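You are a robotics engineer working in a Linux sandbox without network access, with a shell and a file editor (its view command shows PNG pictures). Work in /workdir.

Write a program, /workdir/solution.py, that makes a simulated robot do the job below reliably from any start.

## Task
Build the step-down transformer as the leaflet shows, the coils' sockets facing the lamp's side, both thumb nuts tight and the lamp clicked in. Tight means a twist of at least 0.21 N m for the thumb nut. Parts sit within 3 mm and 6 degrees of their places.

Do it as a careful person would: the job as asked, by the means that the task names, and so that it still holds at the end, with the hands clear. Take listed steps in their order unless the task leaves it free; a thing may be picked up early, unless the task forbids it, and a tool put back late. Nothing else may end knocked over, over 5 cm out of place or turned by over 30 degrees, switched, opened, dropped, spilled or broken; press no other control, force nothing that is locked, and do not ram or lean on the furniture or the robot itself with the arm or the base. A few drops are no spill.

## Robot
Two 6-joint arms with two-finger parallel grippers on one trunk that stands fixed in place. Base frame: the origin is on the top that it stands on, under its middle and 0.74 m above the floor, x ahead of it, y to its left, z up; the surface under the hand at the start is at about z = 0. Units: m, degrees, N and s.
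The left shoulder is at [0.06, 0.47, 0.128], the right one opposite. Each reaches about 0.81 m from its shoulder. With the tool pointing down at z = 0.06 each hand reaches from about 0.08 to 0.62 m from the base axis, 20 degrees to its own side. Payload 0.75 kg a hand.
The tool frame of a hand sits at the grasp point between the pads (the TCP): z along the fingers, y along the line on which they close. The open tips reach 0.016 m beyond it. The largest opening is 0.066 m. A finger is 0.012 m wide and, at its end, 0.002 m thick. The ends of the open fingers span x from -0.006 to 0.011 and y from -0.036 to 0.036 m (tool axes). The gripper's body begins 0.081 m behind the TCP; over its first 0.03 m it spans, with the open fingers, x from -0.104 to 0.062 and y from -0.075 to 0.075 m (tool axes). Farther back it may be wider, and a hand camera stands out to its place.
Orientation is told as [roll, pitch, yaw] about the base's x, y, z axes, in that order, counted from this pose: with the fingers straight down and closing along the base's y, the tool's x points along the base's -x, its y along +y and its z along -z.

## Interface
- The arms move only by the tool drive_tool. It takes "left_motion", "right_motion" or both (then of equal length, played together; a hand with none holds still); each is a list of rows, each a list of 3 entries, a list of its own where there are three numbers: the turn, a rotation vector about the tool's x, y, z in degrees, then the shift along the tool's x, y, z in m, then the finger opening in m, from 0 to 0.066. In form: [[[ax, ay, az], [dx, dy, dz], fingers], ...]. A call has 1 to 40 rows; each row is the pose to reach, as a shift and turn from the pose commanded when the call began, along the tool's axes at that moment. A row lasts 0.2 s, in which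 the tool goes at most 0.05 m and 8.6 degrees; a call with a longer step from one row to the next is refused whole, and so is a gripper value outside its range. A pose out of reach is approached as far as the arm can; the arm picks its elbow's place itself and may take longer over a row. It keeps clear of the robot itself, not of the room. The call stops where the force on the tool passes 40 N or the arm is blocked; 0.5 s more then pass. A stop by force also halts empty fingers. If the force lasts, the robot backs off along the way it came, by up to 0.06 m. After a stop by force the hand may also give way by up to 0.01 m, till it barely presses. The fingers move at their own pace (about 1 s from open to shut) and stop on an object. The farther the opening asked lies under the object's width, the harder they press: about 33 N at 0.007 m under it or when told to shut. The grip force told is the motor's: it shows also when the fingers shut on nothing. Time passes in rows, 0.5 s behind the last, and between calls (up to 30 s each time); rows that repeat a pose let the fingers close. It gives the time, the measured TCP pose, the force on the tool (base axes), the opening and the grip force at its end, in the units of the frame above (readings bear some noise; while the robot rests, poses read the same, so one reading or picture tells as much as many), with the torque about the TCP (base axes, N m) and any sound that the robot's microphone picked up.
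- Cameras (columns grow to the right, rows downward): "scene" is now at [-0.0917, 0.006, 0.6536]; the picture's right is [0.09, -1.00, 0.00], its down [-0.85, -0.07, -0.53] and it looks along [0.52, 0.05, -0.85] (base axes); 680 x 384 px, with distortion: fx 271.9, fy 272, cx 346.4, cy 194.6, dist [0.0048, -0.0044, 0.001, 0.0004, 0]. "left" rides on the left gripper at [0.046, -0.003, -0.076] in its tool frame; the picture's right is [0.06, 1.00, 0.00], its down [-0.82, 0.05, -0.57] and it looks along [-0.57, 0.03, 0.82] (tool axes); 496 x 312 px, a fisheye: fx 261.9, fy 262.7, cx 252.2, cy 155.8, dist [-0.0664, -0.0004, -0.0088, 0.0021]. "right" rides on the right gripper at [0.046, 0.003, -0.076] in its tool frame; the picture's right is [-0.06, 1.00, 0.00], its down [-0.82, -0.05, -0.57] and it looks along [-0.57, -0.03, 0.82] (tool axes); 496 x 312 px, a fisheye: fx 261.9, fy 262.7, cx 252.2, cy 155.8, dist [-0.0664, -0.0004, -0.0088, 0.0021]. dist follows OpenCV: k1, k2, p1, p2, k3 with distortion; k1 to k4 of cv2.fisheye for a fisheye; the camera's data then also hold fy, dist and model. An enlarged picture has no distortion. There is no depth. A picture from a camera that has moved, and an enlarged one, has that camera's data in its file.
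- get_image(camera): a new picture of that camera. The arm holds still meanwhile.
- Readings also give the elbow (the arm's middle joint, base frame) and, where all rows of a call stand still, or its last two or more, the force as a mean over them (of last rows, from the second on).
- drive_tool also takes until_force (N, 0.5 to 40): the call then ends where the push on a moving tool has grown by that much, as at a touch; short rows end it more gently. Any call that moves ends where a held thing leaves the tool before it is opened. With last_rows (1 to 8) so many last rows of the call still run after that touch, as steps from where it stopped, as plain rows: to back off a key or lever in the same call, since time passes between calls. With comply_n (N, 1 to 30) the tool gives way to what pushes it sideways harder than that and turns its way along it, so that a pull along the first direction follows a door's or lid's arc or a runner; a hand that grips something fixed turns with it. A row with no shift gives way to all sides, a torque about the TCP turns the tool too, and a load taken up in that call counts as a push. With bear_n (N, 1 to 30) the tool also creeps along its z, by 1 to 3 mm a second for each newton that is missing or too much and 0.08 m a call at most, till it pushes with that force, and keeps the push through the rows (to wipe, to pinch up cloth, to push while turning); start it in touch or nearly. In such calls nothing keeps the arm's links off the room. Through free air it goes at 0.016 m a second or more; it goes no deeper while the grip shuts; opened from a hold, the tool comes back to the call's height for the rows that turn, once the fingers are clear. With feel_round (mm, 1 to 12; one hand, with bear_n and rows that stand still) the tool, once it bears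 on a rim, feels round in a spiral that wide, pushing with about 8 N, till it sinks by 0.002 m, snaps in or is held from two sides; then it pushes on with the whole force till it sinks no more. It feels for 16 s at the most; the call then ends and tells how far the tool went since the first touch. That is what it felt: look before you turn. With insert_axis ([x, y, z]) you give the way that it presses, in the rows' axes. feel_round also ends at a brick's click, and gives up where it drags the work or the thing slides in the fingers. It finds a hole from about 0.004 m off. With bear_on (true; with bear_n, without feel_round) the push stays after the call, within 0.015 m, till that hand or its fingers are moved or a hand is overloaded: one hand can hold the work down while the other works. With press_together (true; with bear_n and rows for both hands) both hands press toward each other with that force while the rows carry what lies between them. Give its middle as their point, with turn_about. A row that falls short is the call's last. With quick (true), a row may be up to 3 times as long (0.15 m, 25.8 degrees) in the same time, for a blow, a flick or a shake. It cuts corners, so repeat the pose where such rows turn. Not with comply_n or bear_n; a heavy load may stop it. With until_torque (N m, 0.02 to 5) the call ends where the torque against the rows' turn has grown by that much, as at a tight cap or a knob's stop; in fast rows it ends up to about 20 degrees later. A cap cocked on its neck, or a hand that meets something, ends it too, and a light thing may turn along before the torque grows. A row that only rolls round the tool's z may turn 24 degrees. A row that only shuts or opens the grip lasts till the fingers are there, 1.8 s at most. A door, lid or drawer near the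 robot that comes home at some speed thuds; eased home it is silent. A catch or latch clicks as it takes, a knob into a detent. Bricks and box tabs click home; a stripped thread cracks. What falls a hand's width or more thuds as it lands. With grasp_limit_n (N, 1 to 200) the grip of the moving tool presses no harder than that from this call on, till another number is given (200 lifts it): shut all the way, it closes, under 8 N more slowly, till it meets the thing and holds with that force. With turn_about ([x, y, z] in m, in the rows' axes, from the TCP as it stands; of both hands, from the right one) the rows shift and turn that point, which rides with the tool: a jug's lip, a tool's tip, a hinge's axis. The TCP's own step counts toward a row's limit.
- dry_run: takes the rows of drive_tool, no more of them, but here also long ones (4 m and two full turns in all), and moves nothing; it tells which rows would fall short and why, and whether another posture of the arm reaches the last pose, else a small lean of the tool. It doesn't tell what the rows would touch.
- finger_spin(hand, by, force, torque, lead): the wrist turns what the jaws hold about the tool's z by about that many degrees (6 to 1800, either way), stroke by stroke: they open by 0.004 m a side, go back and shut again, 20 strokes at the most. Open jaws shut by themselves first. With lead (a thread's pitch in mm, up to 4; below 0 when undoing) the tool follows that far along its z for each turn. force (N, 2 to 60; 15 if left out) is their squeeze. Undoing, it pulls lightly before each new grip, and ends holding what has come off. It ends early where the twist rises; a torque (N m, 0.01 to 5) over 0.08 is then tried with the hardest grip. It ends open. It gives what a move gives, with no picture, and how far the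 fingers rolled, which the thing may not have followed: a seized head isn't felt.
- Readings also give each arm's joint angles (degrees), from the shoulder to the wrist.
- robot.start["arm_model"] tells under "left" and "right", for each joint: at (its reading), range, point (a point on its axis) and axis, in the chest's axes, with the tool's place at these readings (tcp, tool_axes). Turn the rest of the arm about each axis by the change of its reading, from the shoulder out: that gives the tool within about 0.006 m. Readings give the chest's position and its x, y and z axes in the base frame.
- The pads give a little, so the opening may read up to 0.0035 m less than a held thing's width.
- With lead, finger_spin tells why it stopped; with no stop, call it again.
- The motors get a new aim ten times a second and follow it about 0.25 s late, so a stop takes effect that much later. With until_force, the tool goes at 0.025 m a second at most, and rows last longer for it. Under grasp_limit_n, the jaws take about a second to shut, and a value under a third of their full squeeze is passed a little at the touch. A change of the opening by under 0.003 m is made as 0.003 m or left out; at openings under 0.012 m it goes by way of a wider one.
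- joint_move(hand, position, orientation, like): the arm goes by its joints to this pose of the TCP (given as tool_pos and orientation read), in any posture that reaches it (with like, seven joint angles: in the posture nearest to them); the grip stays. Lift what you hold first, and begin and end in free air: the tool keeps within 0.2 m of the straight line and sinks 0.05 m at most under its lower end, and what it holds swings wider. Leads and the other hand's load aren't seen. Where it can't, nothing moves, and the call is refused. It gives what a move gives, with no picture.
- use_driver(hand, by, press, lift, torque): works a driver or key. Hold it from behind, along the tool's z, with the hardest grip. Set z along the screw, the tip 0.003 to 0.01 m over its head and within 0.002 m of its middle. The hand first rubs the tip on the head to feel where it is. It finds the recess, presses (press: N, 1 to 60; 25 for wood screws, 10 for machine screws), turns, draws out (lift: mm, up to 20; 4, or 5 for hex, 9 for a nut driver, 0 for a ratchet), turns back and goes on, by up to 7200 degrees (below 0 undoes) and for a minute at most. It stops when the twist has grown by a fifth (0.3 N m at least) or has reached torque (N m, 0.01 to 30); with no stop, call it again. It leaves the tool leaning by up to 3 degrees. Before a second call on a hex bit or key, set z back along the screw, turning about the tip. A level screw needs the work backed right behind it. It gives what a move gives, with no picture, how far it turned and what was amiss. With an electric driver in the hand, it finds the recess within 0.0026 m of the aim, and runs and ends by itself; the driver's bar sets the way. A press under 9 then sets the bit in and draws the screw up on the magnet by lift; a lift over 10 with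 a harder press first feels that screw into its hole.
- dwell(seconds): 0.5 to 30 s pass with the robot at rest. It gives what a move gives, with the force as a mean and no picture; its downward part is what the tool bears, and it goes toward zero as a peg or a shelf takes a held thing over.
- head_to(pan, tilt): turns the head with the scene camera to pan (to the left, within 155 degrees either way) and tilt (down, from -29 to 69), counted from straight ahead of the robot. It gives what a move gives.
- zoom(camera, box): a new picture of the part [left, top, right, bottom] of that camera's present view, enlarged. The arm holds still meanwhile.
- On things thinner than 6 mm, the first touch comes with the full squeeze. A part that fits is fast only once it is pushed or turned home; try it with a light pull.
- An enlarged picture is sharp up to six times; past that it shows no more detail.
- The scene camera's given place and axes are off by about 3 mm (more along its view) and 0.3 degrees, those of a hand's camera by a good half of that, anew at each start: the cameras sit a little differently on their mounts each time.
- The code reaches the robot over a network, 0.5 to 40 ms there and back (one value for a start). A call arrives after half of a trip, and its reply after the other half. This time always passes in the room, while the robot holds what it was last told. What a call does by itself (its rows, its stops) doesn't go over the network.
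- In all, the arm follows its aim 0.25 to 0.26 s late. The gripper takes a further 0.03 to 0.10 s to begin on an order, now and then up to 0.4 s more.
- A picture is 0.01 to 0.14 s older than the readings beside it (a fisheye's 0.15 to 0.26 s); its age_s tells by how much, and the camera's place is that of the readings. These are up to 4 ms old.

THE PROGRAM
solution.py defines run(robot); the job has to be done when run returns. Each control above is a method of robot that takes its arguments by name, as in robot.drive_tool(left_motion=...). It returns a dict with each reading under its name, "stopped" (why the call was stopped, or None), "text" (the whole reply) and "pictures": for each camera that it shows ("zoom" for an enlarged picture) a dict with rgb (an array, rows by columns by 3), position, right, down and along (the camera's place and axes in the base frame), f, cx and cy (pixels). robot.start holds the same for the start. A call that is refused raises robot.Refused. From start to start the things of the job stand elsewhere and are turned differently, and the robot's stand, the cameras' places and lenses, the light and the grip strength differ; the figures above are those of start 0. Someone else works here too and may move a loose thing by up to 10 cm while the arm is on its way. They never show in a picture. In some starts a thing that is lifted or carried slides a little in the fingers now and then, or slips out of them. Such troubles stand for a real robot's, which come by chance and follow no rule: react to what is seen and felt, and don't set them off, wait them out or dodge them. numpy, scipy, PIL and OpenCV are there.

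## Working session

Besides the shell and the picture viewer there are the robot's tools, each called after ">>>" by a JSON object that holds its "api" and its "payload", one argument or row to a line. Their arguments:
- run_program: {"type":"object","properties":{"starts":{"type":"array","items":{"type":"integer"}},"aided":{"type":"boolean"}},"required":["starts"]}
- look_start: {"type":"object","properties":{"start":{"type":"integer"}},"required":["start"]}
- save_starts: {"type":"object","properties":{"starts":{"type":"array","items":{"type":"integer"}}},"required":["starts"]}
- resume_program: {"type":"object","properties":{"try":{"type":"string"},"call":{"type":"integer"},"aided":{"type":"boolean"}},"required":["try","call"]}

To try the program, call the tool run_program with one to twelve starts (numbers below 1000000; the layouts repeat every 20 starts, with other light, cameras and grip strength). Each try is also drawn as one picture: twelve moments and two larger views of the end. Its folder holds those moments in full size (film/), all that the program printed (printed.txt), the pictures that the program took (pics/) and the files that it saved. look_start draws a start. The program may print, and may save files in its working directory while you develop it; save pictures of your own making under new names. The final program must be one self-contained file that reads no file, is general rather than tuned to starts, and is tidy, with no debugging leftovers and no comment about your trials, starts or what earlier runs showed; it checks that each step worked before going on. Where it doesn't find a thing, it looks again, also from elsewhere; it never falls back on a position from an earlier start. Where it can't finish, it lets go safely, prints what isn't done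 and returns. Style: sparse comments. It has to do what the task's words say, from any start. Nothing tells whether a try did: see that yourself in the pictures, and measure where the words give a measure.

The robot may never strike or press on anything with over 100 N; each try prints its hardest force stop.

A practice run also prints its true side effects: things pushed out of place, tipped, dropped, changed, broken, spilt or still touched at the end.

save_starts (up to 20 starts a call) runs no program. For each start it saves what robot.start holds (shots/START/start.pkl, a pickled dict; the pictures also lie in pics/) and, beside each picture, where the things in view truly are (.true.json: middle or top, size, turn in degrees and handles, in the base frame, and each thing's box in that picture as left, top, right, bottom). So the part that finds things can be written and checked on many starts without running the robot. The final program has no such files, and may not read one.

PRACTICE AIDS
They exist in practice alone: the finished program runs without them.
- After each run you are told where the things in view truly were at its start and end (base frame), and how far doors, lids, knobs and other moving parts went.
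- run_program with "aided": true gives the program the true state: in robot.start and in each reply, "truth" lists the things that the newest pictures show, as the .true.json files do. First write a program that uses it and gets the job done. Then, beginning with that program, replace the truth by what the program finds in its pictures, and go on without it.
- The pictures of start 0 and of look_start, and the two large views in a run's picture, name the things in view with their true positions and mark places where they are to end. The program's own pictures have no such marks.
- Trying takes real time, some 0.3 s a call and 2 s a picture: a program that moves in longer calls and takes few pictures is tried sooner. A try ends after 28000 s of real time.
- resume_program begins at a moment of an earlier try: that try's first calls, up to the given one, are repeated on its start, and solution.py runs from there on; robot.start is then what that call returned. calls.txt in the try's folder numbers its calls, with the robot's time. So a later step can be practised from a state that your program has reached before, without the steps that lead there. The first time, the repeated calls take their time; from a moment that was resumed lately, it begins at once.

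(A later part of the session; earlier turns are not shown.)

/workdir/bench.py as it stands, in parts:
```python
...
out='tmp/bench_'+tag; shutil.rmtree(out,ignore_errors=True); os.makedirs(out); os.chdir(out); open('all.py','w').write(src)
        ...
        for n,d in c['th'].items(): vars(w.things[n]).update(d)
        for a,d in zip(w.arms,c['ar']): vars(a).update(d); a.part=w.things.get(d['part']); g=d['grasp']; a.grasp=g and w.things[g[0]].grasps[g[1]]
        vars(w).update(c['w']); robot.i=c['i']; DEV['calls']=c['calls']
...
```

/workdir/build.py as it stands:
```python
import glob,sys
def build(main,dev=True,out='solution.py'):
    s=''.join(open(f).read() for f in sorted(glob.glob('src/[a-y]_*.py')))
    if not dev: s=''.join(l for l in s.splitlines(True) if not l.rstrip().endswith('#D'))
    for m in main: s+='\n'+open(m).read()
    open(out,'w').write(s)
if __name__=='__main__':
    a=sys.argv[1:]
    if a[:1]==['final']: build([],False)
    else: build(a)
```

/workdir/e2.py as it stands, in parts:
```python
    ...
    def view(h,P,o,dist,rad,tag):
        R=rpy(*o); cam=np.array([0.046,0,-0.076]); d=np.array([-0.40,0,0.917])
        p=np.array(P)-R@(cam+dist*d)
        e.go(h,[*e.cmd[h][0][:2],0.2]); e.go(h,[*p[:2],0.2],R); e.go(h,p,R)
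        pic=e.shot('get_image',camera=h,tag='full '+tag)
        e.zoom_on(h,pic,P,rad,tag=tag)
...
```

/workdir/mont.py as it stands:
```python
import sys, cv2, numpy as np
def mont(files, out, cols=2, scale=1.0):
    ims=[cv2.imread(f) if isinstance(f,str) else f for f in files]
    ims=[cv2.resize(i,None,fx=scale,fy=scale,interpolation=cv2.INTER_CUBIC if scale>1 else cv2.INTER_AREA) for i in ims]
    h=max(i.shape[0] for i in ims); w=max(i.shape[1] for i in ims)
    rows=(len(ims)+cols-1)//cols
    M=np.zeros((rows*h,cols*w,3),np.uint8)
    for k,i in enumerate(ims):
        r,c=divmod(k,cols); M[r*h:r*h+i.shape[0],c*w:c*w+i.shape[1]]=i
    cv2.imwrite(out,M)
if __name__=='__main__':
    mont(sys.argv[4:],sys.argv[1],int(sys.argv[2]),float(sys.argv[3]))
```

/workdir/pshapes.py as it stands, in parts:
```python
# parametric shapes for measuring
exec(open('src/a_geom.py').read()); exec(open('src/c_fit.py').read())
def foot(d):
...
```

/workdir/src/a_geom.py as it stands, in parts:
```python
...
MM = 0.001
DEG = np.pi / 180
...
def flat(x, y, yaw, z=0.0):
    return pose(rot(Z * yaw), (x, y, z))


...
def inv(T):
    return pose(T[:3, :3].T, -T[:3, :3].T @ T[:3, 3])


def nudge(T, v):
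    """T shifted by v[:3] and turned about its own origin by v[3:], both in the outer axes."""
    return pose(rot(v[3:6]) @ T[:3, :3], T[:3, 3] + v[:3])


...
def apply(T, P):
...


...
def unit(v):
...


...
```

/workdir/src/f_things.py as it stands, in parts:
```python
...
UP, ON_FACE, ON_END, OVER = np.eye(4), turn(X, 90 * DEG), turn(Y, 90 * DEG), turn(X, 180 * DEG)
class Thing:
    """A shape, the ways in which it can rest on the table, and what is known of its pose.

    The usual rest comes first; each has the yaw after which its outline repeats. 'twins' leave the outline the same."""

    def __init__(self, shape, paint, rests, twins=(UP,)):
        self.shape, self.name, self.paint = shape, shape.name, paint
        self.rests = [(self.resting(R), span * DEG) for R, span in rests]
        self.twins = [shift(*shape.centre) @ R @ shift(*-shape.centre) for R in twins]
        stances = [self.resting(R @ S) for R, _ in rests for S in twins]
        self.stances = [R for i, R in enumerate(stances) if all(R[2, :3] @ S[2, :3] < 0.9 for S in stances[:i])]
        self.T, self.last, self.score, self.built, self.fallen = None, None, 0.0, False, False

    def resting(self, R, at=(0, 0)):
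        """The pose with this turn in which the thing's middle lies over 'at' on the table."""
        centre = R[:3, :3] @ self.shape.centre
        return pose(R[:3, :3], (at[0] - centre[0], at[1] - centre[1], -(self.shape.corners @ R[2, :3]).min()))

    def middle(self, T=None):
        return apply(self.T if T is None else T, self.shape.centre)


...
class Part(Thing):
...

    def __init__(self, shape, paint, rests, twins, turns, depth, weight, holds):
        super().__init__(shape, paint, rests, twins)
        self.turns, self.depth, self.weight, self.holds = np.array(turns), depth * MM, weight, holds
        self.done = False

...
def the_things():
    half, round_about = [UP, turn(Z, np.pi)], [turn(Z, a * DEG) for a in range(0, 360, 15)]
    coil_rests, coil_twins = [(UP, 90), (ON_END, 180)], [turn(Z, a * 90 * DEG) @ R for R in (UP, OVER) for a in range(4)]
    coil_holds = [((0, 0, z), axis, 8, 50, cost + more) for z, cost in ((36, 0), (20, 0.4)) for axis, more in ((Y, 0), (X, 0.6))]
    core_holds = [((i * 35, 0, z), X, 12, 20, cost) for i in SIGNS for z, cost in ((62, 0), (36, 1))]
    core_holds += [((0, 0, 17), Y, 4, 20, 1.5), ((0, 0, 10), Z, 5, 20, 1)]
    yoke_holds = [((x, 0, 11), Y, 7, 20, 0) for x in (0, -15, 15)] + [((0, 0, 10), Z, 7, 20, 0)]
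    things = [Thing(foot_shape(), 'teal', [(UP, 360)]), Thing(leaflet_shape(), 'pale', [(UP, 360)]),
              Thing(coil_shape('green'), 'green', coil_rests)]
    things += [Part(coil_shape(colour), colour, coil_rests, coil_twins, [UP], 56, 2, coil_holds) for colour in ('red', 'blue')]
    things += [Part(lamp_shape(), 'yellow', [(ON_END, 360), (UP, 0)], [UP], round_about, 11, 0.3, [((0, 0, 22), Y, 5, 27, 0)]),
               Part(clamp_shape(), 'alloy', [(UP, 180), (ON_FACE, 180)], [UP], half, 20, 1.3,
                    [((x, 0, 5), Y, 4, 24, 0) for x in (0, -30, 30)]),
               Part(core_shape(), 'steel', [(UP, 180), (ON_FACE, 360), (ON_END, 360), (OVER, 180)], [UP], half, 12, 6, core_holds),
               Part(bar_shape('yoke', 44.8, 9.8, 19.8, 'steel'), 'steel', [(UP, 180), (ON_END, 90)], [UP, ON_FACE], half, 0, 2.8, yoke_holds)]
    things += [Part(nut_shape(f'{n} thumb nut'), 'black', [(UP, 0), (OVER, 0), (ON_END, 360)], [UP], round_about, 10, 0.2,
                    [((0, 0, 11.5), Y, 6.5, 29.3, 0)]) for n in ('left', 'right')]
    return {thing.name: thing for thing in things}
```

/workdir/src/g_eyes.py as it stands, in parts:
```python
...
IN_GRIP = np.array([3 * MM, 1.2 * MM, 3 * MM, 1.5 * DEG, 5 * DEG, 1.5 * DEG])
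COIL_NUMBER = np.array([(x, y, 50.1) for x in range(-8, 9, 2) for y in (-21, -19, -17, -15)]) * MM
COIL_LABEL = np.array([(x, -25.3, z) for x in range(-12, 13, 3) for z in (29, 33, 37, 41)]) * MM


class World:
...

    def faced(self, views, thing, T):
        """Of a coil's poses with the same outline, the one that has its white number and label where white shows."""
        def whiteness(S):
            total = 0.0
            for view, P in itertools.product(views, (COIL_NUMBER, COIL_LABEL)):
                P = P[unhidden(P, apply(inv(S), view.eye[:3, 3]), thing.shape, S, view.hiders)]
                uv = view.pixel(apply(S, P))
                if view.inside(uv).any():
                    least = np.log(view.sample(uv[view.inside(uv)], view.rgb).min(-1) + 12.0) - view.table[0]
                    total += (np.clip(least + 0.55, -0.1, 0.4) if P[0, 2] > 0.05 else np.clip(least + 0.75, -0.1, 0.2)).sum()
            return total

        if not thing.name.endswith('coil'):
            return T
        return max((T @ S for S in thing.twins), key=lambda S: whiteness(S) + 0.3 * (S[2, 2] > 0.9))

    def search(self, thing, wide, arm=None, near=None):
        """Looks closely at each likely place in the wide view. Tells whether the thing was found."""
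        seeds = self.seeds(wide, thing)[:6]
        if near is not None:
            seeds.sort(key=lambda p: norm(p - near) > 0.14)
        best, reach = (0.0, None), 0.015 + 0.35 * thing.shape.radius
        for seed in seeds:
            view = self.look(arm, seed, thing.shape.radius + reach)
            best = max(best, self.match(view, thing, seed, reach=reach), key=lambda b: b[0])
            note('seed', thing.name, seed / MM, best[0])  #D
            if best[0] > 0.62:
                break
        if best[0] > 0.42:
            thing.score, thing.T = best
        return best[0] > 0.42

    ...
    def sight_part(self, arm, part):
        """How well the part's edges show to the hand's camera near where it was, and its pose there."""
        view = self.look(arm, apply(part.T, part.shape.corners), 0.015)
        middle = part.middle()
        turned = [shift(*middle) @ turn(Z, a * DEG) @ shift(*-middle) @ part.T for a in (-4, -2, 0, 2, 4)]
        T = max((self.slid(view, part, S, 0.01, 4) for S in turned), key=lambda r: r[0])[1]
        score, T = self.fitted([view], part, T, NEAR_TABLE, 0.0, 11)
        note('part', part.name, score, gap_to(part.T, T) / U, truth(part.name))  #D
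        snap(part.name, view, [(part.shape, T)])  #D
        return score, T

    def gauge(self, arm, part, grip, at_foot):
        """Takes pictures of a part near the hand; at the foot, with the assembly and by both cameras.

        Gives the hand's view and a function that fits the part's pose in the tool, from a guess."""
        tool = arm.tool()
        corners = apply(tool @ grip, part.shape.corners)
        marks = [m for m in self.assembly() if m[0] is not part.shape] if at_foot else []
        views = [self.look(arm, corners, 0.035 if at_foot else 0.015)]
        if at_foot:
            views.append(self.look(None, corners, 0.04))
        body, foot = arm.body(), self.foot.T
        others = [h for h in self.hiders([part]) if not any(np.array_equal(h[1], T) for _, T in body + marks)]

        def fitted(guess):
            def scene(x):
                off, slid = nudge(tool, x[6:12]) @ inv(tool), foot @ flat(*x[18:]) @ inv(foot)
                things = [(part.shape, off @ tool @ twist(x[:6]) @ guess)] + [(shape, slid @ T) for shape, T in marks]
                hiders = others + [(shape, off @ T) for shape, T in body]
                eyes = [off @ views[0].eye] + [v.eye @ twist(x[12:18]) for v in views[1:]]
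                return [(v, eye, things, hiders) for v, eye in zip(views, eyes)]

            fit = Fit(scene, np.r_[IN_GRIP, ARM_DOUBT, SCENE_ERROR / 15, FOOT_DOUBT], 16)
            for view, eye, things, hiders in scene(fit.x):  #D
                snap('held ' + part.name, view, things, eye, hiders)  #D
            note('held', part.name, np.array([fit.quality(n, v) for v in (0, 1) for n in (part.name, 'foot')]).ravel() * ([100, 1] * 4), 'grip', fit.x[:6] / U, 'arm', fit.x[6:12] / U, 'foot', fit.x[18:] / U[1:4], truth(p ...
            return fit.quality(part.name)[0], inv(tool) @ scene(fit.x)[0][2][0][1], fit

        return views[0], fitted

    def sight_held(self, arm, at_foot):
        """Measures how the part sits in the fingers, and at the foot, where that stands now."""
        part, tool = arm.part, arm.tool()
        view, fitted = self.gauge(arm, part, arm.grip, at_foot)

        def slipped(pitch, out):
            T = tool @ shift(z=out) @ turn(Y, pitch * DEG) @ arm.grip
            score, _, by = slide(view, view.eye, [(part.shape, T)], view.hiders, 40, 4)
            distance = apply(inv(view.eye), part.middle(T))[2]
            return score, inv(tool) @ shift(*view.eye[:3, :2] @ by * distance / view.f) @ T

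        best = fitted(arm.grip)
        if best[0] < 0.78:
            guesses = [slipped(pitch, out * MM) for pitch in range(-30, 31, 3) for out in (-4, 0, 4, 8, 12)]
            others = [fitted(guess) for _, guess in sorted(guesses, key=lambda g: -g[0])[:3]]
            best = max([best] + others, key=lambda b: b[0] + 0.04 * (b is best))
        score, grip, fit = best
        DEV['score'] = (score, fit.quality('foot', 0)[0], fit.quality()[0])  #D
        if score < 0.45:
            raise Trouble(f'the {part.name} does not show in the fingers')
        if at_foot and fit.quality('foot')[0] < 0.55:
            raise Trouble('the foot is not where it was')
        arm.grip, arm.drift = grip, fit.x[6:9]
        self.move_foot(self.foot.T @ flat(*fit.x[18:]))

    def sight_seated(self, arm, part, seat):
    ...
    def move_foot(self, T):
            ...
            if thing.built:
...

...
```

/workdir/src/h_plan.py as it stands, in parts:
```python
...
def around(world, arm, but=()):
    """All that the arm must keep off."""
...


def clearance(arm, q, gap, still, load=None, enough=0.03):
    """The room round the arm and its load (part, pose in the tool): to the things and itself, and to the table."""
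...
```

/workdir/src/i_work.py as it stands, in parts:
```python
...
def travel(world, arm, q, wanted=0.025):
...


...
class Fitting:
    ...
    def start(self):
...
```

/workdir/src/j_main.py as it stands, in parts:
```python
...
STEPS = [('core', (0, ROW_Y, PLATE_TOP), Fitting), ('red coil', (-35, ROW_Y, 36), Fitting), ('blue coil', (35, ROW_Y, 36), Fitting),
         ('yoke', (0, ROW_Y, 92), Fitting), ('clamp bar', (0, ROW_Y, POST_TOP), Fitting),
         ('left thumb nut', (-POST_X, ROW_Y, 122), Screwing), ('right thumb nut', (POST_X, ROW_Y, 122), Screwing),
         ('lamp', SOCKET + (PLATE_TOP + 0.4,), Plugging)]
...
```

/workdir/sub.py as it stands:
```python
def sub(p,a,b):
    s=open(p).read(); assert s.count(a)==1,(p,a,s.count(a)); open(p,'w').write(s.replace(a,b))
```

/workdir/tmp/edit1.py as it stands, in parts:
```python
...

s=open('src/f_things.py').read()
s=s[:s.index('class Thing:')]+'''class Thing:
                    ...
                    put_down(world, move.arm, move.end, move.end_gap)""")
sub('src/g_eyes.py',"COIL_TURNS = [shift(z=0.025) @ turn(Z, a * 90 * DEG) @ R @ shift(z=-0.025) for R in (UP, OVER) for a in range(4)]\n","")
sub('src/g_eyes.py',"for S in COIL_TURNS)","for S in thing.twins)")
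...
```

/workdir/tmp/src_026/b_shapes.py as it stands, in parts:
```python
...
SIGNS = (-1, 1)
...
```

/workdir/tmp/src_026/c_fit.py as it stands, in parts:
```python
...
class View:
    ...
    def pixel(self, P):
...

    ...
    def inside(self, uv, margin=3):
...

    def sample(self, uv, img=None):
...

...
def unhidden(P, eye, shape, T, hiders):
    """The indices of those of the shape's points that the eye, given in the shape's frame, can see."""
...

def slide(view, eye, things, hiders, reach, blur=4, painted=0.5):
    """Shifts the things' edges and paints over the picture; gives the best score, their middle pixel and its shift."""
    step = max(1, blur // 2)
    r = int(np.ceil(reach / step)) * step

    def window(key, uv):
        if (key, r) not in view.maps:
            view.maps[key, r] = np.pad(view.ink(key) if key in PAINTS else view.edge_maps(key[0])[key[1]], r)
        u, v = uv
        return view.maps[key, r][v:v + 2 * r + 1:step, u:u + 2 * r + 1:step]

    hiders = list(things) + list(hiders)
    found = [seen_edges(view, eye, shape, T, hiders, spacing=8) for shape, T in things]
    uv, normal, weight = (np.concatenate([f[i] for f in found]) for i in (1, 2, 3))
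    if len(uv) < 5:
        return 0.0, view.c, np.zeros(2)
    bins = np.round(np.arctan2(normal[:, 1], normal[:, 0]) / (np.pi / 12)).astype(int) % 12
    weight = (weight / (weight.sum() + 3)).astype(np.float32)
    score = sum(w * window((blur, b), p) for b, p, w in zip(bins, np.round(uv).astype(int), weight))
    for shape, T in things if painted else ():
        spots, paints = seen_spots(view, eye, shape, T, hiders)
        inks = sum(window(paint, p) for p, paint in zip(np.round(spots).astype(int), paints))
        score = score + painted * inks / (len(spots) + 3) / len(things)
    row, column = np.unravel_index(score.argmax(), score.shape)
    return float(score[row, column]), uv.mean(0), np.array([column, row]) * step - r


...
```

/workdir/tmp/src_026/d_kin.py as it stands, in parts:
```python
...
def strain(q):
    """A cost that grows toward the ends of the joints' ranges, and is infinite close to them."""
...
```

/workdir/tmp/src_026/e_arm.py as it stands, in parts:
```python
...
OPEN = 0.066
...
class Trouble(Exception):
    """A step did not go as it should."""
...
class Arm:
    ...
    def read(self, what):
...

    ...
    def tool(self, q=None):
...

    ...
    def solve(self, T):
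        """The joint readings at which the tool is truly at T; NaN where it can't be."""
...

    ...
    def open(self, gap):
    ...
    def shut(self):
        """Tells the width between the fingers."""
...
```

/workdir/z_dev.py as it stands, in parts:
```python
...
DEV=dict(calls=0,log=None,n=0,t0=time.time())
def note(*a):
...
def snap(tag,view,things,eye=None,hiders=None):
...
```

```bash
cd /workdir && cat > tmp/edit2.py <<'EOF'
from sub import sub
s=open('src/g_eyes.py').read()
i=s.index('    def faced('); j=s.index('    def search(')
s=s[:i]+'''    def faced(self, views, thing, T, trust=0.0):
        """Of the poses with the same outline as T, the one whose markings show best; T itself counts that much more."""
        def evidence(S):
            return sum(thing.marks(view, thing.shape, T @ S) for view in views) + trust * (S is thing.twins[0]) + 0.3 * ((T @ S)[2, 2] > 0.9)

        if thing.marks: note('faced', thing.name, np.array([evidence(S) - trust * (S is thing.twins[0]) for S in thing.twins])) if trust else 0  #D
        return T @ max(thing.twins, key=evidence) if thing.marks else T

'''+s[j:]
s=s.replace('''COIL_NUMBER = np.array([(x, y, 50.1) for x in range(-8, 9, 2) for y in (-21, -19, -17, -15)]) * MM
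COIL_LABEL = np.array([(x, -25.3, z) for x in range(-12, 13, 3) for z in (29, 33, 37, 41)]) * MM
''','')
open('src/g_eyes.py','w').write(s)
sub('src/c_fit.py','''def slide(view,''','''def white_marks(view, shape, T):
    """How much white there is where a coil at T has its number and its label."""
    number = [(x, y, 50.1) for x in range(-8, 9, 2) for y in (-21, -19, -17, -15)]
    label = [(x, -25.3, z) for x in range(-12, 13, 3) for z in (29, 33, 37, 41)]
    total = 0.0
    for P, darkest, most in ((np.array(number) * MM, -0.55, 0.4), (np.array(label) * MM, -0.75, 0.2)):
        uv = view.pixel(apply(T, P[unhidden(P, apply(inv(T), view.eye[:3, 3]), shape, T, view.hiders)]))
        if view.inside(uv).any():
            least = np.log(view.sample(uv[view.inside(uv)], view.rgb).min(-1) + 12.0) - view.table[0]
            total += np.clip(least - darkest, -0.1, most).sum()
    return total


def laminations(view, shape, T):
    """How plainly the edges of sheets 2 mm thick show where a yoke at T has them."""
    eye, across, total = apply(inv(T), view.eye[:3, 3]), np.arange(-30, 31) * 0.25 * MM, 0.0
    patches = [((x, 0, 9.9 + i * 10), i * Z, X) for x in (-30, -10, 10, 30) for i in SIGNS] + [((i * 45, 0, 10), i * X, Z) for i in SIGNS]
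    for centre, normal, along in patches:
        P = np.array(centre) * MM + np.arange(-4, 5)[:, None, None] * MM * along + across[:, None] * Y
        uv = view.pixel(apply(T, P))
        if unit(eye - P[4, 30]) @ normal > 0.5 and view.inside(uv).all() and len(unhidden(P[4], eye, shape, T, view.hiders)) > 55:
            tones = np.log(view.sample(uv, view.rgb).mean((0, 2)) + 12)
            ripple = abs((tones - tones.mean()) * np.hanning(61) @ np.exp(1j * np.pi * across / MM)) / 15
            total += np.clip(ripple / 0.008 - 1, -1, 1.5)
    return total


def slide(view,''')
sub('src/f_things.py',"""'twins' leave the outline the same.\"\"\"

    def __init__(self, shape, paint, rests, twins=(UP,)):
        self.shape, self.name, self.paint = shape, shape.name, paint""","""Its 'twins' are turns
    that leave the outline the same, which only its 'marks' tell apart.\"\"\"

    def __init__(self, shape, paint, rests, twins=(UP,), marks=None):
        self.shape, self.name, self.paint, self.marks = shape, shape.name, paint, marks""")
sub('src/f_things.py',"""rests, twins, turns, depth, weight, holds):
        super().__init__(shape, paint, rests, twins)""","""rests, turns, depth, weight, holds, **looks):
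        super().__init__(shape, paint, rests, **looks)""")
sub('src/f_things.py',"coil_rests, coil_twins, [UP], 56, 2, coil_holds) for colour in ('red', 'blue')]","coil_rests, [UP], 56, 2, coil_holds, twins=coil_twins, marks=white_marks)\n               for colour in ('red', 'blue')]")
s=open('src/f_things.py').read()
s=s.replace(", [UP], round_about",", round_about").replace(", [UP], half",", half").replace("[UP, ON_FACE], half, 0, 2.8, yoke_holds)]","half, 0, 2.8, yoke_holds,\n                    twins=[UP, ON_FACE], marks=laminations)]")
open('src/f_things.py','w').write(s)
sub('src/g_eyes.py',"""        snap(part.name, view, [(part.shape, T)])  #D
        return score, T""","""        snap(part.name, view, [(part.shape, T)])  #D
        faced = self.faced([view], part, T, 1.5)
        if score > 0.45 and not np.allclose(faced, T):
            part.T = faced
            raise Trouble(f'the {part.name} lies another way round')
        return score, T""")
sub('src/g_eyes.py',"return views[0], fitted","return views, fitted")
sub('src/g_eyes.py',"Gives the hand's view and a function","Gives the views, the hand's first, and a function")
sub('src/g_eyes.py',"        view, fitted = self.gauge(arm, part, arm.grip, at_foot)\n","        views, fitted = self.gauge(arm, part, arm.grip, at_foot)\n        view = views[0]\n")
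sub('src/g_eyes.py',"""        arm.grip, arm.drift = grip, fit.x[6:9]
        self.move_foot(self.foot.T @ flat(*fit.x[18:]))
""","""        arm.grip, arm.drift = inv(tool) @ self.faced(views, part, tool @ grip, 1.5), fit.x[6:9]
        self.move_foot(self.foot.T @ flat(*fit.x[18:]))
        if not np.allclose(arm.grip, grip):
            raise Trouble(f'the {part.name} is another way round in the fingers')
""")
EOF
./py tmp/edit2.py && sed -i "s/g=d\['grasp'\]; a.grasp=g and w.things\[g\[0\]\].grasps\[g\[1\]\]/g=d['grasp']; a.grasp=g and w.things[g[0]].grasps[0]/" bench.py && (./py bench.py a sight_part,sight_held 'coil|yoke' runs/026_start{3,6,7,8,9} > tmp/ba.txt & ./py bench.py b sight_part,sight_held 'coil|yoke' runs/026_start1{0,2,3,4,5,6} > tmp/bb.txt; wait); grep -h TROUBLE tmp/ba.txt tmp/bb.txt; cat tmp/bench_a/log.txt tmp/bench_b/log.txt | python3 -c "
import sys,re
kind=None; out={}
for l in sys.stdin:
    p=l.split()
    if p[1]=='CASE': kind=p[3]
    if p[1]=='faced':
        v=[float(x) for x in re.search(r'\[(.*)\]',l).group(1).split()]; out.setdefault((kind,p[2]),[]).append('%.0f/%.0f'%(v[0],max(v[1:])))
for k,v in out.items(): print(k,*v)
"
```

```text
26_start12 104 sight_held red coil TROUBLE the red coil is another way round in the fingers
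26_start13 130 sight_held blue coil TROUBLE the blue coil is another way round in the fingers
26_start15 126 sight_held red coil TROUBLE the red coil is another way round in the fingers
26_start15 155 sight_held blue coil TROUBLE the blue coil is another way round in the fingers
('sight_part', 'red') 11/0 4/0 5/0 5/0 6/0 5/0 5/0 4/0 7/0 5/0 5/0 7/0
('sight_held', 'red') 9/0 11/0 3/0 6/0 5/0 4/0 4/4 4/0 4/0 7/0 6/0 4/0 6/1 5/1 4/0 5/0 5/0 4/0 8/0 7/0 3/0 4/4 2/4 4/0 6/0 6/0 4/0 4/3 4/3 3/0 5/5 2/6 5/0 6/0 6/0
('sight_part', 'blue') 4/0 4/0 4/0 5/0 4/0 3/0 4/0 5/0 4/0 4/0 4/0
('sight_held', 'blue') 3/4 5/4 5/3 4/0 3/3 3/1 3/0 3/3 3/3 5/0 8/0 8/0 4/0 8/1 7/3 2/0 4/2 3/2 4/0 4/0 3/0 4/7 4/0 5/0 2/0 4/0 4/0 2/0 4/5 4/5 3/0 4/1 4/0
('sight_part', 'yoke') 6/0 6/0 5/0 6/0 6/0 3/0 6/-1 6/0 6/0 6/0 6/0 4/0
('sight_held', 'yoke') 6/0 9/-3 9/-2 6/0 6/0 5/0 4/0 6/-1 7/-1 6/0 7/-2 7/-2 6/0 8/-2 8/-2 3/-0 6/-2 8/-2 6/0 6/-2 7/-2 6/0 8/-2 8/-1 6/0 8/-3 8/-3 6/0 7/-1 9/-2 4/0 7/-2 7/-2
```

```bash
cd /workdir && cat > tmp/edit3.py <<'EOF'
from sub import sub
sub('src/c_fit.py','''    total = 0.0
    for P, darkest, most in ((np.array(number) * MM, -0.55, 0.4), (np.array(label) * MM, -0.75, 0.2)):
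        uv = view.pixel(apply(T, P[unhidden(P, apply(inv(T), view.eye[:3, 3]), shape, T, view.hiders)]))
        if view.inside(uv).any():''','''    eye, total = apply(inv(T), view.eye[:3, 3]), 0.0
    for P, normal, darkest, most in ((np.array(number) * MM, Z, -0.55, 0.4), (np.array(label) * MM, -Y, -0.75, 0.2)):
        uv = view.pixel(apply(T, P[unhidden(P, eye, shape, T, view.hiders)]))
        if unit(eye - P.mean(0)) @ normal > 0.25 and view.inside(uv).any():''')
EOF
./py tmp/edit3.py; cat > tmp/fsum.py <<'EOF'
import sys,re
kind=None; out={}
for l in sys.stdin:
    p=l.split()
    if p[1]=='CASE': kind=p[3]
    if p[1]=='faced':
        v=[float(x) for x in re.search(r'\[(.*)\]',l).group(1).split()]; out.setdefault((kind,p[2]),[]).append('%.0f/%.0f'%(v[0],max(v[1:])))
for k,v in out.items(): print(k,*v)
EOF
(./py bench.py a sight_part,sight_held 'coil' runs/026_start{3,6,7,8,9} > tmp/ba.txt & ./py bench.py b sight_part,sight_held 'coil' runs/026_start1{0,2,3,4,5,6} > tmp/bb.txt; wait); grep -h TROUBLE tmp/ba.txt tmp/bb.txt; cat tmp/bench_a/log.txt tmp/bench_b/log.txt | python3 tmp/fsum.py
```

```text
('sight_part', 'red') 4/0 4/0 5/0 5/0 6/0 5/0 5/0 4/0 7/0 5/0 5/0 7/0
('sight_held', 'red') 4/0 4/0 3/0 6/0 5/0 4/0 4/0 4/0 4/0 7/0 6/0 4/0 6/0 5/0 4/0 5/0 5/0 4/0 8/0 7/0 3/0 4/0 2/0 4/0 6/0 6/0 4/0 4/0 4/0 3/0 5/0 2/0 5/0 6/0 6/0
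('sight_part', 'blue') 4/0 4/0 4/0 5/0 4/0 3/0 4/0 5/0 4/0 4/0 4/0
('sight_held', 'blue') 3/0 5/0 5/0 4/0 3/0 3/0 3/0 3/0 3/0 5/0 8/0 8/0 4/0 8/0 7/0 2/0 4/0 3/0 4/0 4/0 3/0 4/0 4/0 5/0 2/0 4/0 4/0 2/0 4/0 4/0 3/0 4/0 4/0
```

```bash
cd /workdir && cat > e13.py <<'EOF'
_run=run; _pick=pick
def pick(world, move):
    _pick(world, move)
    part, arm = move.part, move.arm
    if part.name in DEV['todo']:
        DEV['todo'].remove(part.name); rng=DEV['rng']
        for _ in range(300):
            T = nudge(arm.tool(), np.r_[rng.normal(0,.01,2), rng.uniform(.05,.09), rng.normal(0, 25*DEG, 3)])
            q = arm.solve(T)
            if strain(q) < 1 and min(clearance(arm,q,OPEN,around(world,arm),(part,arm.grip))) > 0.015: break
        travel(world, arm, q); arm.open(OPEN); arm.shut(); raise Trouble('test drop')
def run(robot):
    DEV['strict']=9; DEV['todo']=[n for n,_,_ in STEPS]; DEV['rng']=np.random.default_rng(int(np.asarray(robot.start['pictures']['scene']['rgb']).sum()))
    try: _run(robot)
    except Exception: note(traceback.format_exc()); print('CRASH')
EOF
python3 build.py z_dev.py e13.py; cat rs.sh
```

```text
#!/bin/bash
# rs.sh run...: troubles and results
for r in "$@"; do for d in runs/${r}*; do echo "== $d"; grep -E "TROUBLE|heard|STOPPED|REFUSED|Error|searched.*False|CHECKPOINT END" $d/log.txt | cut -c1-${W:-150}; grep RESULT $d/log.txt | awk '{i=index($0,"["); j=index($0,"]"); split(substr($0,i+1,j-i-1),a," "); printf "%s:%s(%s %s %s) ", $3, substr($0,i-5,4), a[1],a[2],a[3]} END{print ""}'; done; done
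```

>>> {"api": "run_program", "payload": {
  "starts": [17,18,19,5,11,2],
  "aided": true
}}

```text
start 17: the program ran to its end; ended at 548 s after 453 calls; force stops 0; side effects: none; picture: runs/027_start17/film.png
truly, at the start (base frame, m): horseshoe core middle [0.09, 0.073, 0.038], turned 169.0 degrees; red coil middle [0.439, 0.121, 0.025], turned 159.0 degrees; blue coil middle [0.132, -0.182, 0.025], turned -172.0 degrees; core yoke middle [0.167, -0.336, 0.01], turned 17.0 degrees; clamp bar middle [0.258, 0.285, 0.005], turned 140.0 degrees; thumb nut middle [0.367, -0.23, 0.009], turned -107.0 degrees; thumb nut middle [0.371, -0.294, 0.009], turned 161.0 degrees; plug-in lamp middle [0.314, -0.332, 0.014], turned -109.0 degrees; transformer foot middle [0.345, -0.05, 0.066], turned -90.0 degrees; green coil middle [0.42, 0.25, 0.025], turned -82.0 degrees; leaflet middle [0.62, -0.024, 0.133], turned -93.0 degrees
truly, at the end (base frame, m): horseshoe core middle [0.36, -0.051, 0.054], turned -90.0 degrees; red coil middle [0.36, -0.015, 0.061], turned -90.0 degrees; blue coil middle [0.36, -0.086, 0.061], turned -90.0 degrees; core yoke middle [0.361, -0.05, 0.102], turned -91.0 degrees; clamp bar middle [0.361, -0.049, 0.117], turned -90.0 degrees; thumb nut middle [0.545, -0.268, 0.015], turned -103.0 degrees; thumb nut middle [0.371, -0.294, 0.009], turned 161.0 degrees; plug-in lamp middle [0.314, -0.332, 0.014], turned -109.0 degrees; green coil middle [0.42, 0.25, 0.025], turned -82.0 degrees
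Stopped: no hand can bring the left thumb nut to its place.
Not done: left thumb nut, right thumb nut, lamp.

start 18: the program ran to its end; ended at 730 s after 488 calls; force stops 0; side effects: none; picture: runs/027_start18/film.png
truly, at the start (base frame, m): horseshoe core middle [0.105, 0.062, 0.038], turned -83.0 degrees; red coil middle [0.449, 0.202, 0.025], turned -94.0 degrees; blue coil middle [0.185, -0.1, 0.025], turned 71.0 degrees; core yoke middle [0.387, -0.132, 0.01], turned 114.0 degrees; clamp bar middle [0.224, 0.282, 0.005], turned -38.0 degrees; thumb nut middle [0.283, -0.362, 0.009], turned -165.0 degrees; thumb nut middle [0.487, -0.235, 0.009], turned 115.0 degrees; plug-in lamp middle [0.18, 0.092, 0.014], turned -145.0 degrees; transformer foot middle [0.345, 0.05, 0.066], turned -90.0 degrees; green coil middle [0.42, 0.35, 0.025], turned -82.0 degrees; leaflet middle [0.614, 0.063, 0.133], turned -91.0 degrees
truly, at the end (base frame, m): horseshoe core middle [0.36, 0.05, 0.054], turned 90.0 degrees; red coil middle [0.361, 0.085, 0.061], turned -90.0 degrees; blue coil middle [0.361, 0.015, 0.061], turned -90.0 degrees; core yoke middle [0.359, 0.051, 0.102], turned -90.0 degrees; clamp bar middle [0.36, 0.049, 0.117], turned 90.0 degrees; thumb nut middle [0.065, -0.047, 0.015], turned 135.0 degrees; thumb nut middle [0.36, 0.132, 0.131], turned 103.0 degrees; plug-in lamp middle [0.18, 0.092, 0.014], turned -145.0 degrees; green coil middle [0.42, 0.35, 0.025], turned -82.0 degrees
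Stopped: no hand can bring the right thumb nut to its place.
Not done: right thumb nut, lamp.

start 19: the program ran to its end; ended at 841 s after 538 calls; force stops 0; side effects: none; picture: runs/027_start19/film.png
truly, at the start (base frame, m): horseshoe core middle [0.46, 0.089, 0.038], turned 55.0 degrees; red coil middle [0.363, 0.228, 0.025], turned 34.0 degrees; blue coil middle [0.149, -0.118, 0.025], turned -175.0 degrees; core yoke middle [0.479, -0.258, 0.01], turned -61.0 degrees; clamp bar middle [0.242, 0.286, 0.005], turned -92.0 degrees; thumb nut middle [0.403, -0.277, 0.009], turned 165.0 degrees; thumb nut middle [0.311, -0.16, 0.009], turned -19.0 degrees; plug-in lamp middle [0.22, -0.047, 0.014], turned -116.0 degrees; transformer foot middle [0.345, 0.05, 0.066], turned -90.0 degrees; green coil middle [0.42, 0.35, 0.025], turned -82.0 degrees; leaflet middle [0.611, 0.076, 0.133], turned -90.0 degrees
truly, at the end (base frame, m): horseshoe core middle [0.36, 0.049, 0.054], turned -90.0 degrees; red coil middle [0.36, 0.084, 0.061], turned -90.0 degrees; blue coil middle [0.36, 0.014, 0.061], turned -90.0 degrees; core yoke middle [0.36, 0.05, 0.102], turned 90.0 degrees; clamp bar middle [0.36, 0.049, 0.117], turned 90.0 degrees; thumb nut middle [0.396, -0.332, 0.015], turned 172.0 degrees; thumb nut middle [0.251, -0.61, 0.011], turned -89.0 degrees; plug-in lamp middle [0.22, -0.047, 0.014], turned -116.0 degrees; green coil middle [0.42, 0.35, 0.025], turned -82.0 degrees
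Stopped: the left thumb nut is not where it was.
Not done: left thumb nut, right thumb nut, lamp.

start 5: the program ran to its end; ended at 196 s after 140 calls; force stops 0; side effects: none; picture: runs/027_start5/film.png
truly, at the start (base frame, m): horseshoe core middle [0.333, 0.218, 0.038], turned 27.0 degrees; red coil middle [0.422, -0.038, 0.025], turned -49.0 degrees; blue coil middle [0.116, -0.211, 0.025], turned -48.0 degrees; core yoke middle [0.334, -0.277, 0.01], turned 165.0 degrees; clamp bar middle [0.025, 0.181, 0.005], turned 35.0 degrees; thumb nut middle [0.438, -0.201, 0.009], turned -112.0 degrees; thumb nut middle [0.315, -0.2, 0.009], turned 138.0 degrees; plug-in lamp middle [0.184, -0.037, 0.014], turned -136.0 degrees; transformer foot middle [0.295, 0.0, 0.066], turned -90.0 degrees; green coil middle [0.37, 0.3, 0.025], turned -82.0 degrees; leaflet middle [0.579, 0.013, 0.133], turned -90.0 degrees
truly, at the end (base frame, m): horseshoe core middle [0.348, 0.123, 0.019], turned -27.0 degrees; red coil middle [0.422, -0.038, 0.025], turned -49.0 degrees; blue coil middle [0.116, -0.211, 0.025], turned -48.0 degrees; core yoke middle [0.334, -0.277, 0.01], turned 165.0 degrees; clamp bar middle [0.025, 0.181, 0.005], turned 35.0 degrees; thumb nut middle [0.438, -0.201, 0.009], turned -112.0 degrees; thumb nut middle [0.315, -0.2, 0.009], turned 138.0 degrees; plug-in lamp middle [0.184, -0.037, 0.014], turned -136.0 degrees; green coil middle [0.37, 0.3, 0.025], turned -82.0 degrees
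Stopped: the core is not where it was.
Not done: core, red coil, blue coil, yoke, clamp bar, left thumb nut, right thumb nut, lamp.

start 11: the program ran to its end; ended at 2262 s after 1268 calls; force stops 0; side effects: trafo lamp on the floor; picture: runs/027_start11/film.png
truly, at the start (base frame, m): horseshoe core middle [0.214, 0.06, 0.038], turned -160.0 degrees; red coil middle [0.387, 0.231, 0.025], turned 98.0 degrees; blue coil middle [0.164, -0.077, 0.025], turned 146.0 degrees; core yoke middle [0.398, -0.276, 0.01], turned 16.0 degrees; clamp bar middle [0.1, 0.273, 0.005], turned -134.0 degrees; thumb nut middle [0.444, -0.082, 0.009], turned -160.0 degrees; thumb nut middle [0.163, -0.166, 0.009], turned 96.0 degrees; plug-in lamp middle [0.381, -0.101, 0.014], turned -16.0 degrees; transformer foot middle [0.345, 0.05, 0.066], turned -90.0 degrees; leaflet middle [0.628, 0.012, 0.133], turned -88.0 degrees; green coil middle [0.42, 0.35, 0.025], turned -82.0 degrees
truly, at the end (base frame, m): horseshoe core middle [0.36, 0.05, 0.054], turned -90.0 degrees; red coil middle [0.36, 0.085, 0.061], turned -90.0 degrees; blue coil middle [0.361, 0.015, 0.061], turned -90.0 degrees; core yoke middle [0.361, 0.051, 0.102], turned -91.0 degrees; clamp bar middle [0.361, 0.049, 0.117], turned 90.0 degrees; thumb nut middle [0.36, 0.132, 0.131], turned 11.0 degrees; thumb nut middle [0.36, -0.032, 0.131], turned -167.0 degrees; plug-in lamp middle [-0.627, 0.497, -0.726], turned 33.0 degrees; green coil middle [0.42, 0.35, 0.025], turned -82.0 degrees
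Stopped: the lamp is nowhere to be seen.
Not done: lamp.

start 2: the program ran to its end; ended at 205 s after 129 calls; force stops 0; side effects: none; picture: runs/027_start2/film.png
truly, at the start (base frame, m): horseshoe core middle [0.197, 0.008, 0.038], turned 30.0 degrees; red coil middle [0.473, 0.052, 0.025], turned -28.0 degrees; blue coil middle [0.178, -0.174, 0.025], turned 16.0 degrees; core yoke middle [0.609, -0.289, 0.01], turned 125.0 degrees; clamp bar middle [0.298, 0.25, 0.005], turned 97.0 degrees; thumb nut middle [0.282, -0.199, 0.009], turned -47.0 degrees; thumb nut middle [0.094, -0.195, 0.009], turned 146.0 degrees; plug-in lamp middle [0.197, -0.088, 0.014], turned 94.0 degrees; transformer foot middle [0.345, -0.05, 0.066], turned -90.0 degrees; green coil middle [0.42, 0.25, 0.025], turned -82.0 degrees; leaflet middle [0.633, 0.0, 0.133], turned -89.0 degrees
truly, at the end (base frame, m): horseshoe core middle [0.247, 0.001, 0.047], turned -10.0 degrees; red coil middle [0.473, 0.052, 0.025], turned -28.0 degrees; blue coil middle [0.178, -0.174, 0.025], turned 16.0 degrees; core yoke middle [0.609, -0.289, 0.01], turned 125.0 degrees; clamp bar middle [0.298, 0.25, 0.005], turned 97.0 degrees; thumb nut middle [0.282, -0.199, 0.009], turned -47.0 degrees; thumb nut middle [0.094, -0.195, 0.009], turned 146.0 degrees; plug-in lamp middle [0.197, -0.088, 0.014], turned 94.0 degrees; green coil middle [0.42, 0.25, 0.025], turned -82.0 degrees
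Stopped: the core is not where it was.
Not done: core, red coil, blue coil, yoke, clamp bar, left thumb nut, right thumb nut, lamp.
```

```bash
cd /workdir && for s in 17 18 19; do echo "== $s"; grep -E 'TROUBLE|STOPPED|searched|legs|Error' runs/027_start$s/log.txt | awk '$1>55' | grep -v 'test drop' | awk '{ if ($2=="legs") print $1,"legs",gsub(/\(l|\(r/,"&")/2; else print}' | cut -c1-170 | uniq -f1; done
```

```text
== 17
66 legs 1
88 searched core 0.82 [114 2.4 10 0 1 0] (([116 0 10] 160.00 90))
88 legs 1
147 searched red coil 0.91 [425.1 168.4 25 -1 0 0] (([427 166 25] 129.00 90))
147 legs 1
159 TROUBLE the red coil is another way round in the fingers
176 legs 1
212 TROUBLE the blue coil is not where it was
221 searched blue coil 0.80 [176.5 -263.5 25 0 0 1] (([178 -265 25] -177.00 0))
221 legs 1
239 searched blue coil 0.78 [213.7 -270 25 0 0 1] (([215 -272 25] 152.00 0))
239 legs 1
291 searched yoke 0.85 [165.9 -345 9.9 0 1 0] (([167 -347 10] -35.00 90))
291 legs 2
319 legs 1
372 searched clamp bar 0.79 [250.4 299.1 5 0 0 1] (([253 297 5] 89.00 0))
372 legs 1
405 legs 2
423 searched left thumb nut 0.82 [543.7 -265.9 14.9 -1 0 0] (([545 -268 15] -103.00 90) ([371 -294 9] 161.00 0))
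423 TROUBLE no hand can bring the left thumb nut to its place
== 18
60 legs 1
79 searched core 0.73 [21.7 111.4 10 0 1 0] (([23 108 10] -86.00 90))
79 legs 1
128 searched red coil 0.81 [442.7 132.1 25 -1 0 0] (([444 131 25] 12.00 90))
128 legs 1
174 searched blue coil 0.87 [152.5 -227.5 25 -1 0 0] (([156 -230 25] 106.00 90))
174 legs 2
177 TROUBLE the blue coil lies another way round
182 legs 2
185 TROUBLE the blue coil lies another way round
190 legs 1
234 searched yoke 0.73 [388.4 -149.2 9.9 0 0 1] (([391 -151 10] 141.00 0))
234 legs 1
277 searched clamp bar 0.81 [178.1 246.3 5 0 0 1] (([179 244 5] -44.00 180))
277 legs 1
280 TROUBLE the clamp bar is not where it was
285 searched clamp bar 0.77 [155 184.3 5 0 0 1] (([156 182 5] -39.00 180))
285 legs 1
312 legs 2
333 searched left thumb nut 0.77 [390.4 -242.5 9 0 0 -1] (([283 -362 9] -165.00 0) ([393 -244 9] 43.00 180))
333 legs 3
353 legs 2
374 legs 1
473 searched right thumb nut 0.54 [66.1 -39.8 14.9 -1 0 0] (([65 -47 15] 135.00 90) ([360 132 131] 103.00 0))
473 TROUBLE no hand can bring the right thumb nut to its place
== 19
59 legs 1
74 searched core 0.58 [410.8 59.6 10 0 1 0] (([414 56 24] 90.00 68))
74 legs 2
81 TROUBLE the fingers did not get the core
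88 legs 2
92 TROUBLE the core is not where it was
97 legs 2
120 legs 1
172 searched red coil 0.91 [343.7 241.3 25 0 -1 0] (([347 239 25] 43.00 90))
172 legs 1
221 searched blue coil 0.80 [139.5 -203.6 25 0 -1 0] (([143 -206 25] -123.00 90))
221 legs 1
267 searched yoke 0.87 [417.1 -217.7 9.9 0 1 0] (([420 -220 10] 15.00 90))
268 searched right thumb nut 0.49 [391.8 -334.8 14.9 -1 0 0] (([396 -332 15] 172.00 90) ([311 -160 9] -19.00 0))
268 legs 2
288 legs 1
334 searched clamp bar 0.84 [235.6 291.4 5 0 0 1] (([238 289 5] -83.00 0))
334 legs 1
337 TROUBLE the clamp bar is not where it was
342 searched clamp bar 0.85 [197.7 232.7 5 0 0 1] (([201 230 5] -81.00 0))
342 legs 1
372 legs 2
386 searched left thumb nut 0.83 False (([396 -332 15] 172.00 90) ([251 -610 11] -89.00 91))
404 legs 3
408 TROUBLE the left thumb nut is not where it was
413 searched left thumb nut 0.46 False (([396 -332 15] 172.00 90) ([251 -610 11] -89.00 91))
418 legs 3
422 TROUBLE the left thumb nut is not where it was
427 searched left thumb nut 0.46 False (([396 -332 15] 172.00 90) ([251 -610 11] -89.00 91))
444 legs 3
447 TROUBLE the left thumb nut is not where it was
451 searched left thumb nut 0.48 False (([396 -332 15] 172.00 90) ([251 -610 11] -89.00 91))
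461 legs 2
464 TROUBLE the left thumb nut is not where it was
468 searched left thumb nut 0.47 False (([396 -332 15] 172.00 90) ([251 -610 11] -89.00 91))
497 legs 3
501 TROUBLE the left thumb nut is not where it was
506 searched left thumb nut 0.44 False (([396 -332 15] 172.00 90) ([251 -610 11] -89.00 91))
533 legs 2
536 TROUBLE the left thumb nut is not where it was
```

```bash
cd /workdir && for s in 5 2 11; do echo "== $s"; grep -E 'TROUBLE|STOPPED|searched|legs|Error' runs/027_start$s/log.txt | awk '$1>55' | grep -v 'test drop' | awk '{ if ($2=="legs") print $1,"legs",gsub(/\(l|\(r/,"&")/2; else print}' | cut -c1-170 | uniq -f1 | head -70; done; python3 mont.py tmp/a.png 2 1 runs/027_start{5,2}/film/$(ls runs/027_start5/film | tail -1) 2>/dev/null; ls runs/027_start5/film runs/027_start5/*.jpg
```

```text
== 5
61 legs 1
80 searched core 0.45 [355.9 120.4 10 0 1 0] (([348 123 19] -27.00 75))
80 legs 2
83 TROUBLE the core is not where it was
90 legs 2
94 TROUBLE the core is not where it was
102 legs 2
105 TROUBLE the core is not where it was
112 legs 2
116 TROUBLE the core is not where it was
124 legs 2
127 TROUBLE the core is not where it was
134 legs 2
138 TROUBLE the core is not where it was
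== 2
56 legs 1
76 searched core 0.62 [267.9 1.9 37.7 0 0 1] (([254 3 48] -4.00 14))
76 legs 1
80 TROUBLE the core is not where it was
87 searched core 0.53 [263.7 -1.1 37.8 0 0 1] (([247 1 47] -10.00 12))
87 legs 1
91 TROUBLE the core is not where it was
96 legs 1
100 TROUBLE the core is not where it was
105 legs 1
109 TROUBLE the core is not where it was
114 legs 1
118 TROUBLE the core is not where it was
123 legs 1
127 TROUBLE the core is not where it was
== 11
66 legs 1
86 searched core 0.82 [227.2 24.5 10 0 1 0] (([226 23 10] -116.00 90))
86 legs 1
97 STOPPED drive_tool stopped in row 3 (right hand): the held thing left the tool; the commanded pose is now the measured one
97 TROUBLE the right arm was stopped: stopped in row 3 (right hand): the held thing left the tool; the commanded pose is now the measured one
108 searched core 0.83 [228.4 30.9 10 0 1 0] (([227 30 10] -118.00 90))
108 legs 1
167 searched red coil 0.88 [353 236.8 25 -1 0 0] (([351 236 25] 19.00 90))
167 legs 1
181 TROUBLE the red coil is another way round in the fingers
199 legs 2
203 TROUBLE the red coil lies another way round
213 legs 1
217 TROUBLE the red coil lies another way round
227 legs 2
256 legs 1
260 TROUBLE the red coil lies another way round
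270 legs 1
325 searched blue coil 0.80 [222.5 -150 25 -1 0 0] (([222 -151 25] 45.00 90))
325 legs 2
329 TROUBLE the blue coil lies another way round
337 legs 1
392 searched yoke 0.76 [512.6 -292.1 9.9 0 1 0] (([511 -292 10] 160.00 90))
392 legs 2
418 legs 1
473 searched clamp bar 0.89 [110.3 321.4 5 0 0 1] (([108 320 5] -128.00 0))
473 legs 1
514 legs 2
533 searched left thumb nut 0.67 [420.1 -235.6 9 0 0 -1] (([419 -236 9] -175.00 180) ([163 -166 9] 96.00 0))
533 legs 3
557 legs 2
583 legs 1
684 searched right thumb nut 0.78 False (([360 132 131] 11.00 0) ([107 -148 9] 102.00 180))
699 legs 2
702 TROUBLE the right thumb nut is not where it was
708 searched right thumb nut 0.51 False (([360 132 131] 11.00 0) ([107 -148 9] 102.00 180))
735 legs 3
762 legs 2
785 legs 1
887 searched lamp 0.81 False (([-627 497 -726] 33.00 90))
944 TROUBLE the lamp is nowhere to be seen
947 searched lamp 0.81 False (([-627 497 -726] 33.00 90))
1010 TROUBLE the lamp is nowhere to be seen
1013 searched lamp 0.81 False (([-627 497 -726] 33.00 90))
1074 TROUBLE the lamp is nowhere to be seen
1077 searched lamp 0.81 False (([-627 497 -726] 33.00 90))
1136 TROUBLE the lamp is nowhere to be seen
1139 searched lamp 0.81 False (([-627 497 -726] 33.00 90))
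1204 TROUBLE the lamp is nowhere to be seen
1207 searched lamp 0.81 False (([-627 497 -726] 33.00 90))
1268 TROUBLE the lamp is nowhere to be seen
runs/027_start5/s001_27_sight.jpg
runs/027_start5/s002_29_sight.jpg
runs/027_start5/s003_31_sight.jpg
runs/027_start5/s004_33_sight.jpg
runs/027_start5/s005_35_sight.jpg
runs/027_start5/s006_37_sight.jpg
runs/027_start5/s007_41_sight.jpg
runs/027_start5/s008_44_sight.jpg
runs/027_start5/s009_46_sight.jpg
runs/027_start5/s010_48_sight.jpg
runs/027_start5/s011_51_sight.jpg
runs/027_start5/s012_53_sight.jpg
runs/027_start5/s013_64_core.jpg
runs/027_start5/s014_70_held_core.jpg
runs/027_start5/s015_70_held_core.jpg
runs/027_start5/s016_70_held_core.jpg
runs/027_start5/s017_70_held_core.jpg
runs/027_start5/s018_83_core.jpg
runs/027_start5/s019_94_core.jpg
runs/027_start5/s020_105_core.jpg
runs/027_start5/s021_116_core.jpg
runs/027_start5/s022_127_core.jpg
runs/027_start5/s023_138_core.jpg

runs/027_start5/film:
00_0s.png
01_10s.png
02_30s.png
03_47s.png
04_59s.png
05_74s.png
06_94s.png
07_107s.png
08_123s.png
09_138s.png
10_175s.png
11_196s.png
```

```bash
cd /workdir && ls runs/027_start2/*core.jpg runs/027_start19/*_core.jpg; python3 mont.py tmp/a.png 4 1 runs/027_start5/s018_83_core.jpg runs/027_start5/s019_94_core.jpg runs/027_start2/s*_80_core.jpg runs/027_start2/s*_91_core.jpg runs/027_start19/s*_77_core.jpg runs/027_start19/s*_78_core.jpg runs/027_start19/s*_408_*.jpg runs/027_start11/s*_702_*.jpg runs/027_start18/s*_177_*.jpg runs/027_start18/s*_185_*.jpg 2>&1 | tail -1
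```

```text
runs/027_start19/s013_62_core.jpg
runs/027_start19/s014_67_held_core.jpg
runs/027_start19/s015_67_held_core.jpg
runs/027_start19/s016_67_held_core.jpg
runs/027_start19/s017_67_held_core.jpg
runs/027_start19/s018_78_core.jpg
runs/027_start19/s019_92_core.jpg
runs/027_start19/s020_101_core.jpg
runs/027_start19/s021_108_held_core.jpg
runs/027_start19/s022_108_held_core.jpg
runs/027_start19/s023_108_held_core.jpg
runs/027_start19/s024_108_held_core.jpg
runs/027_start19/s025_111_held_core.jpg
runs/027_start19/s026_124_core.jpg
runs/027_start19/s027_130_held_core.jpg
runs/027_start19/s028_130_held_core.jpg
runs/027_start19/s029_130_held_core.jpg
runs/027_start19/s030_130_held_core.jpg
runs/027_start19/s031_134_held_core.jpg
runs/027_start19/s032_134_held_core.jpg
runs/027_start19/s033_137_held_core.jpg
runs/027_start19/s034_137_held_core.jpg
runs/027_start19/s035_147_held_core.jpg
runs/027_start19/s036_147_held_core.jpg
runs/027_start2/s013_60_core.jpg
runs/027_start2/s014_67_held_core.jpg
runs/027_start2/s015_67_held_core.jpg
runs/027_start2/s016_67_held_core.jpg
runs/027_start2/s017_67_held_core.jpg
runs/027_start2/s018_80_core.jpg
runs/027_start2/s019_91_core.jpg
runs/027_start2/s020_100_core.jpg
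runs/027_start2/s021_109_core.jpg
runs/027_start2/s022_118_core.jpg
runs/027_start2/s023_127_core.jpg
```

```bash
cd /workdir && python3 mont.py tmp/a.png 5 0.8 runs/027_start5/s018_83_core.jpg runs/027_start2/s018_80_core.jpg runs/027_start2/s019_91_core.jpg runs/027_start19/s018_78_core.jpg runs/027_start19/s019_92_core.jpg runs/027_start19/s*_408_*.jpg runs/027_start11/s*_702_*.jpg runs/027_start18/s*_177_*.jpg runs/027_start18/s*_185_*.jpg runs/027_start11/s*_217_*.jpg
```

```text
(no output)
```

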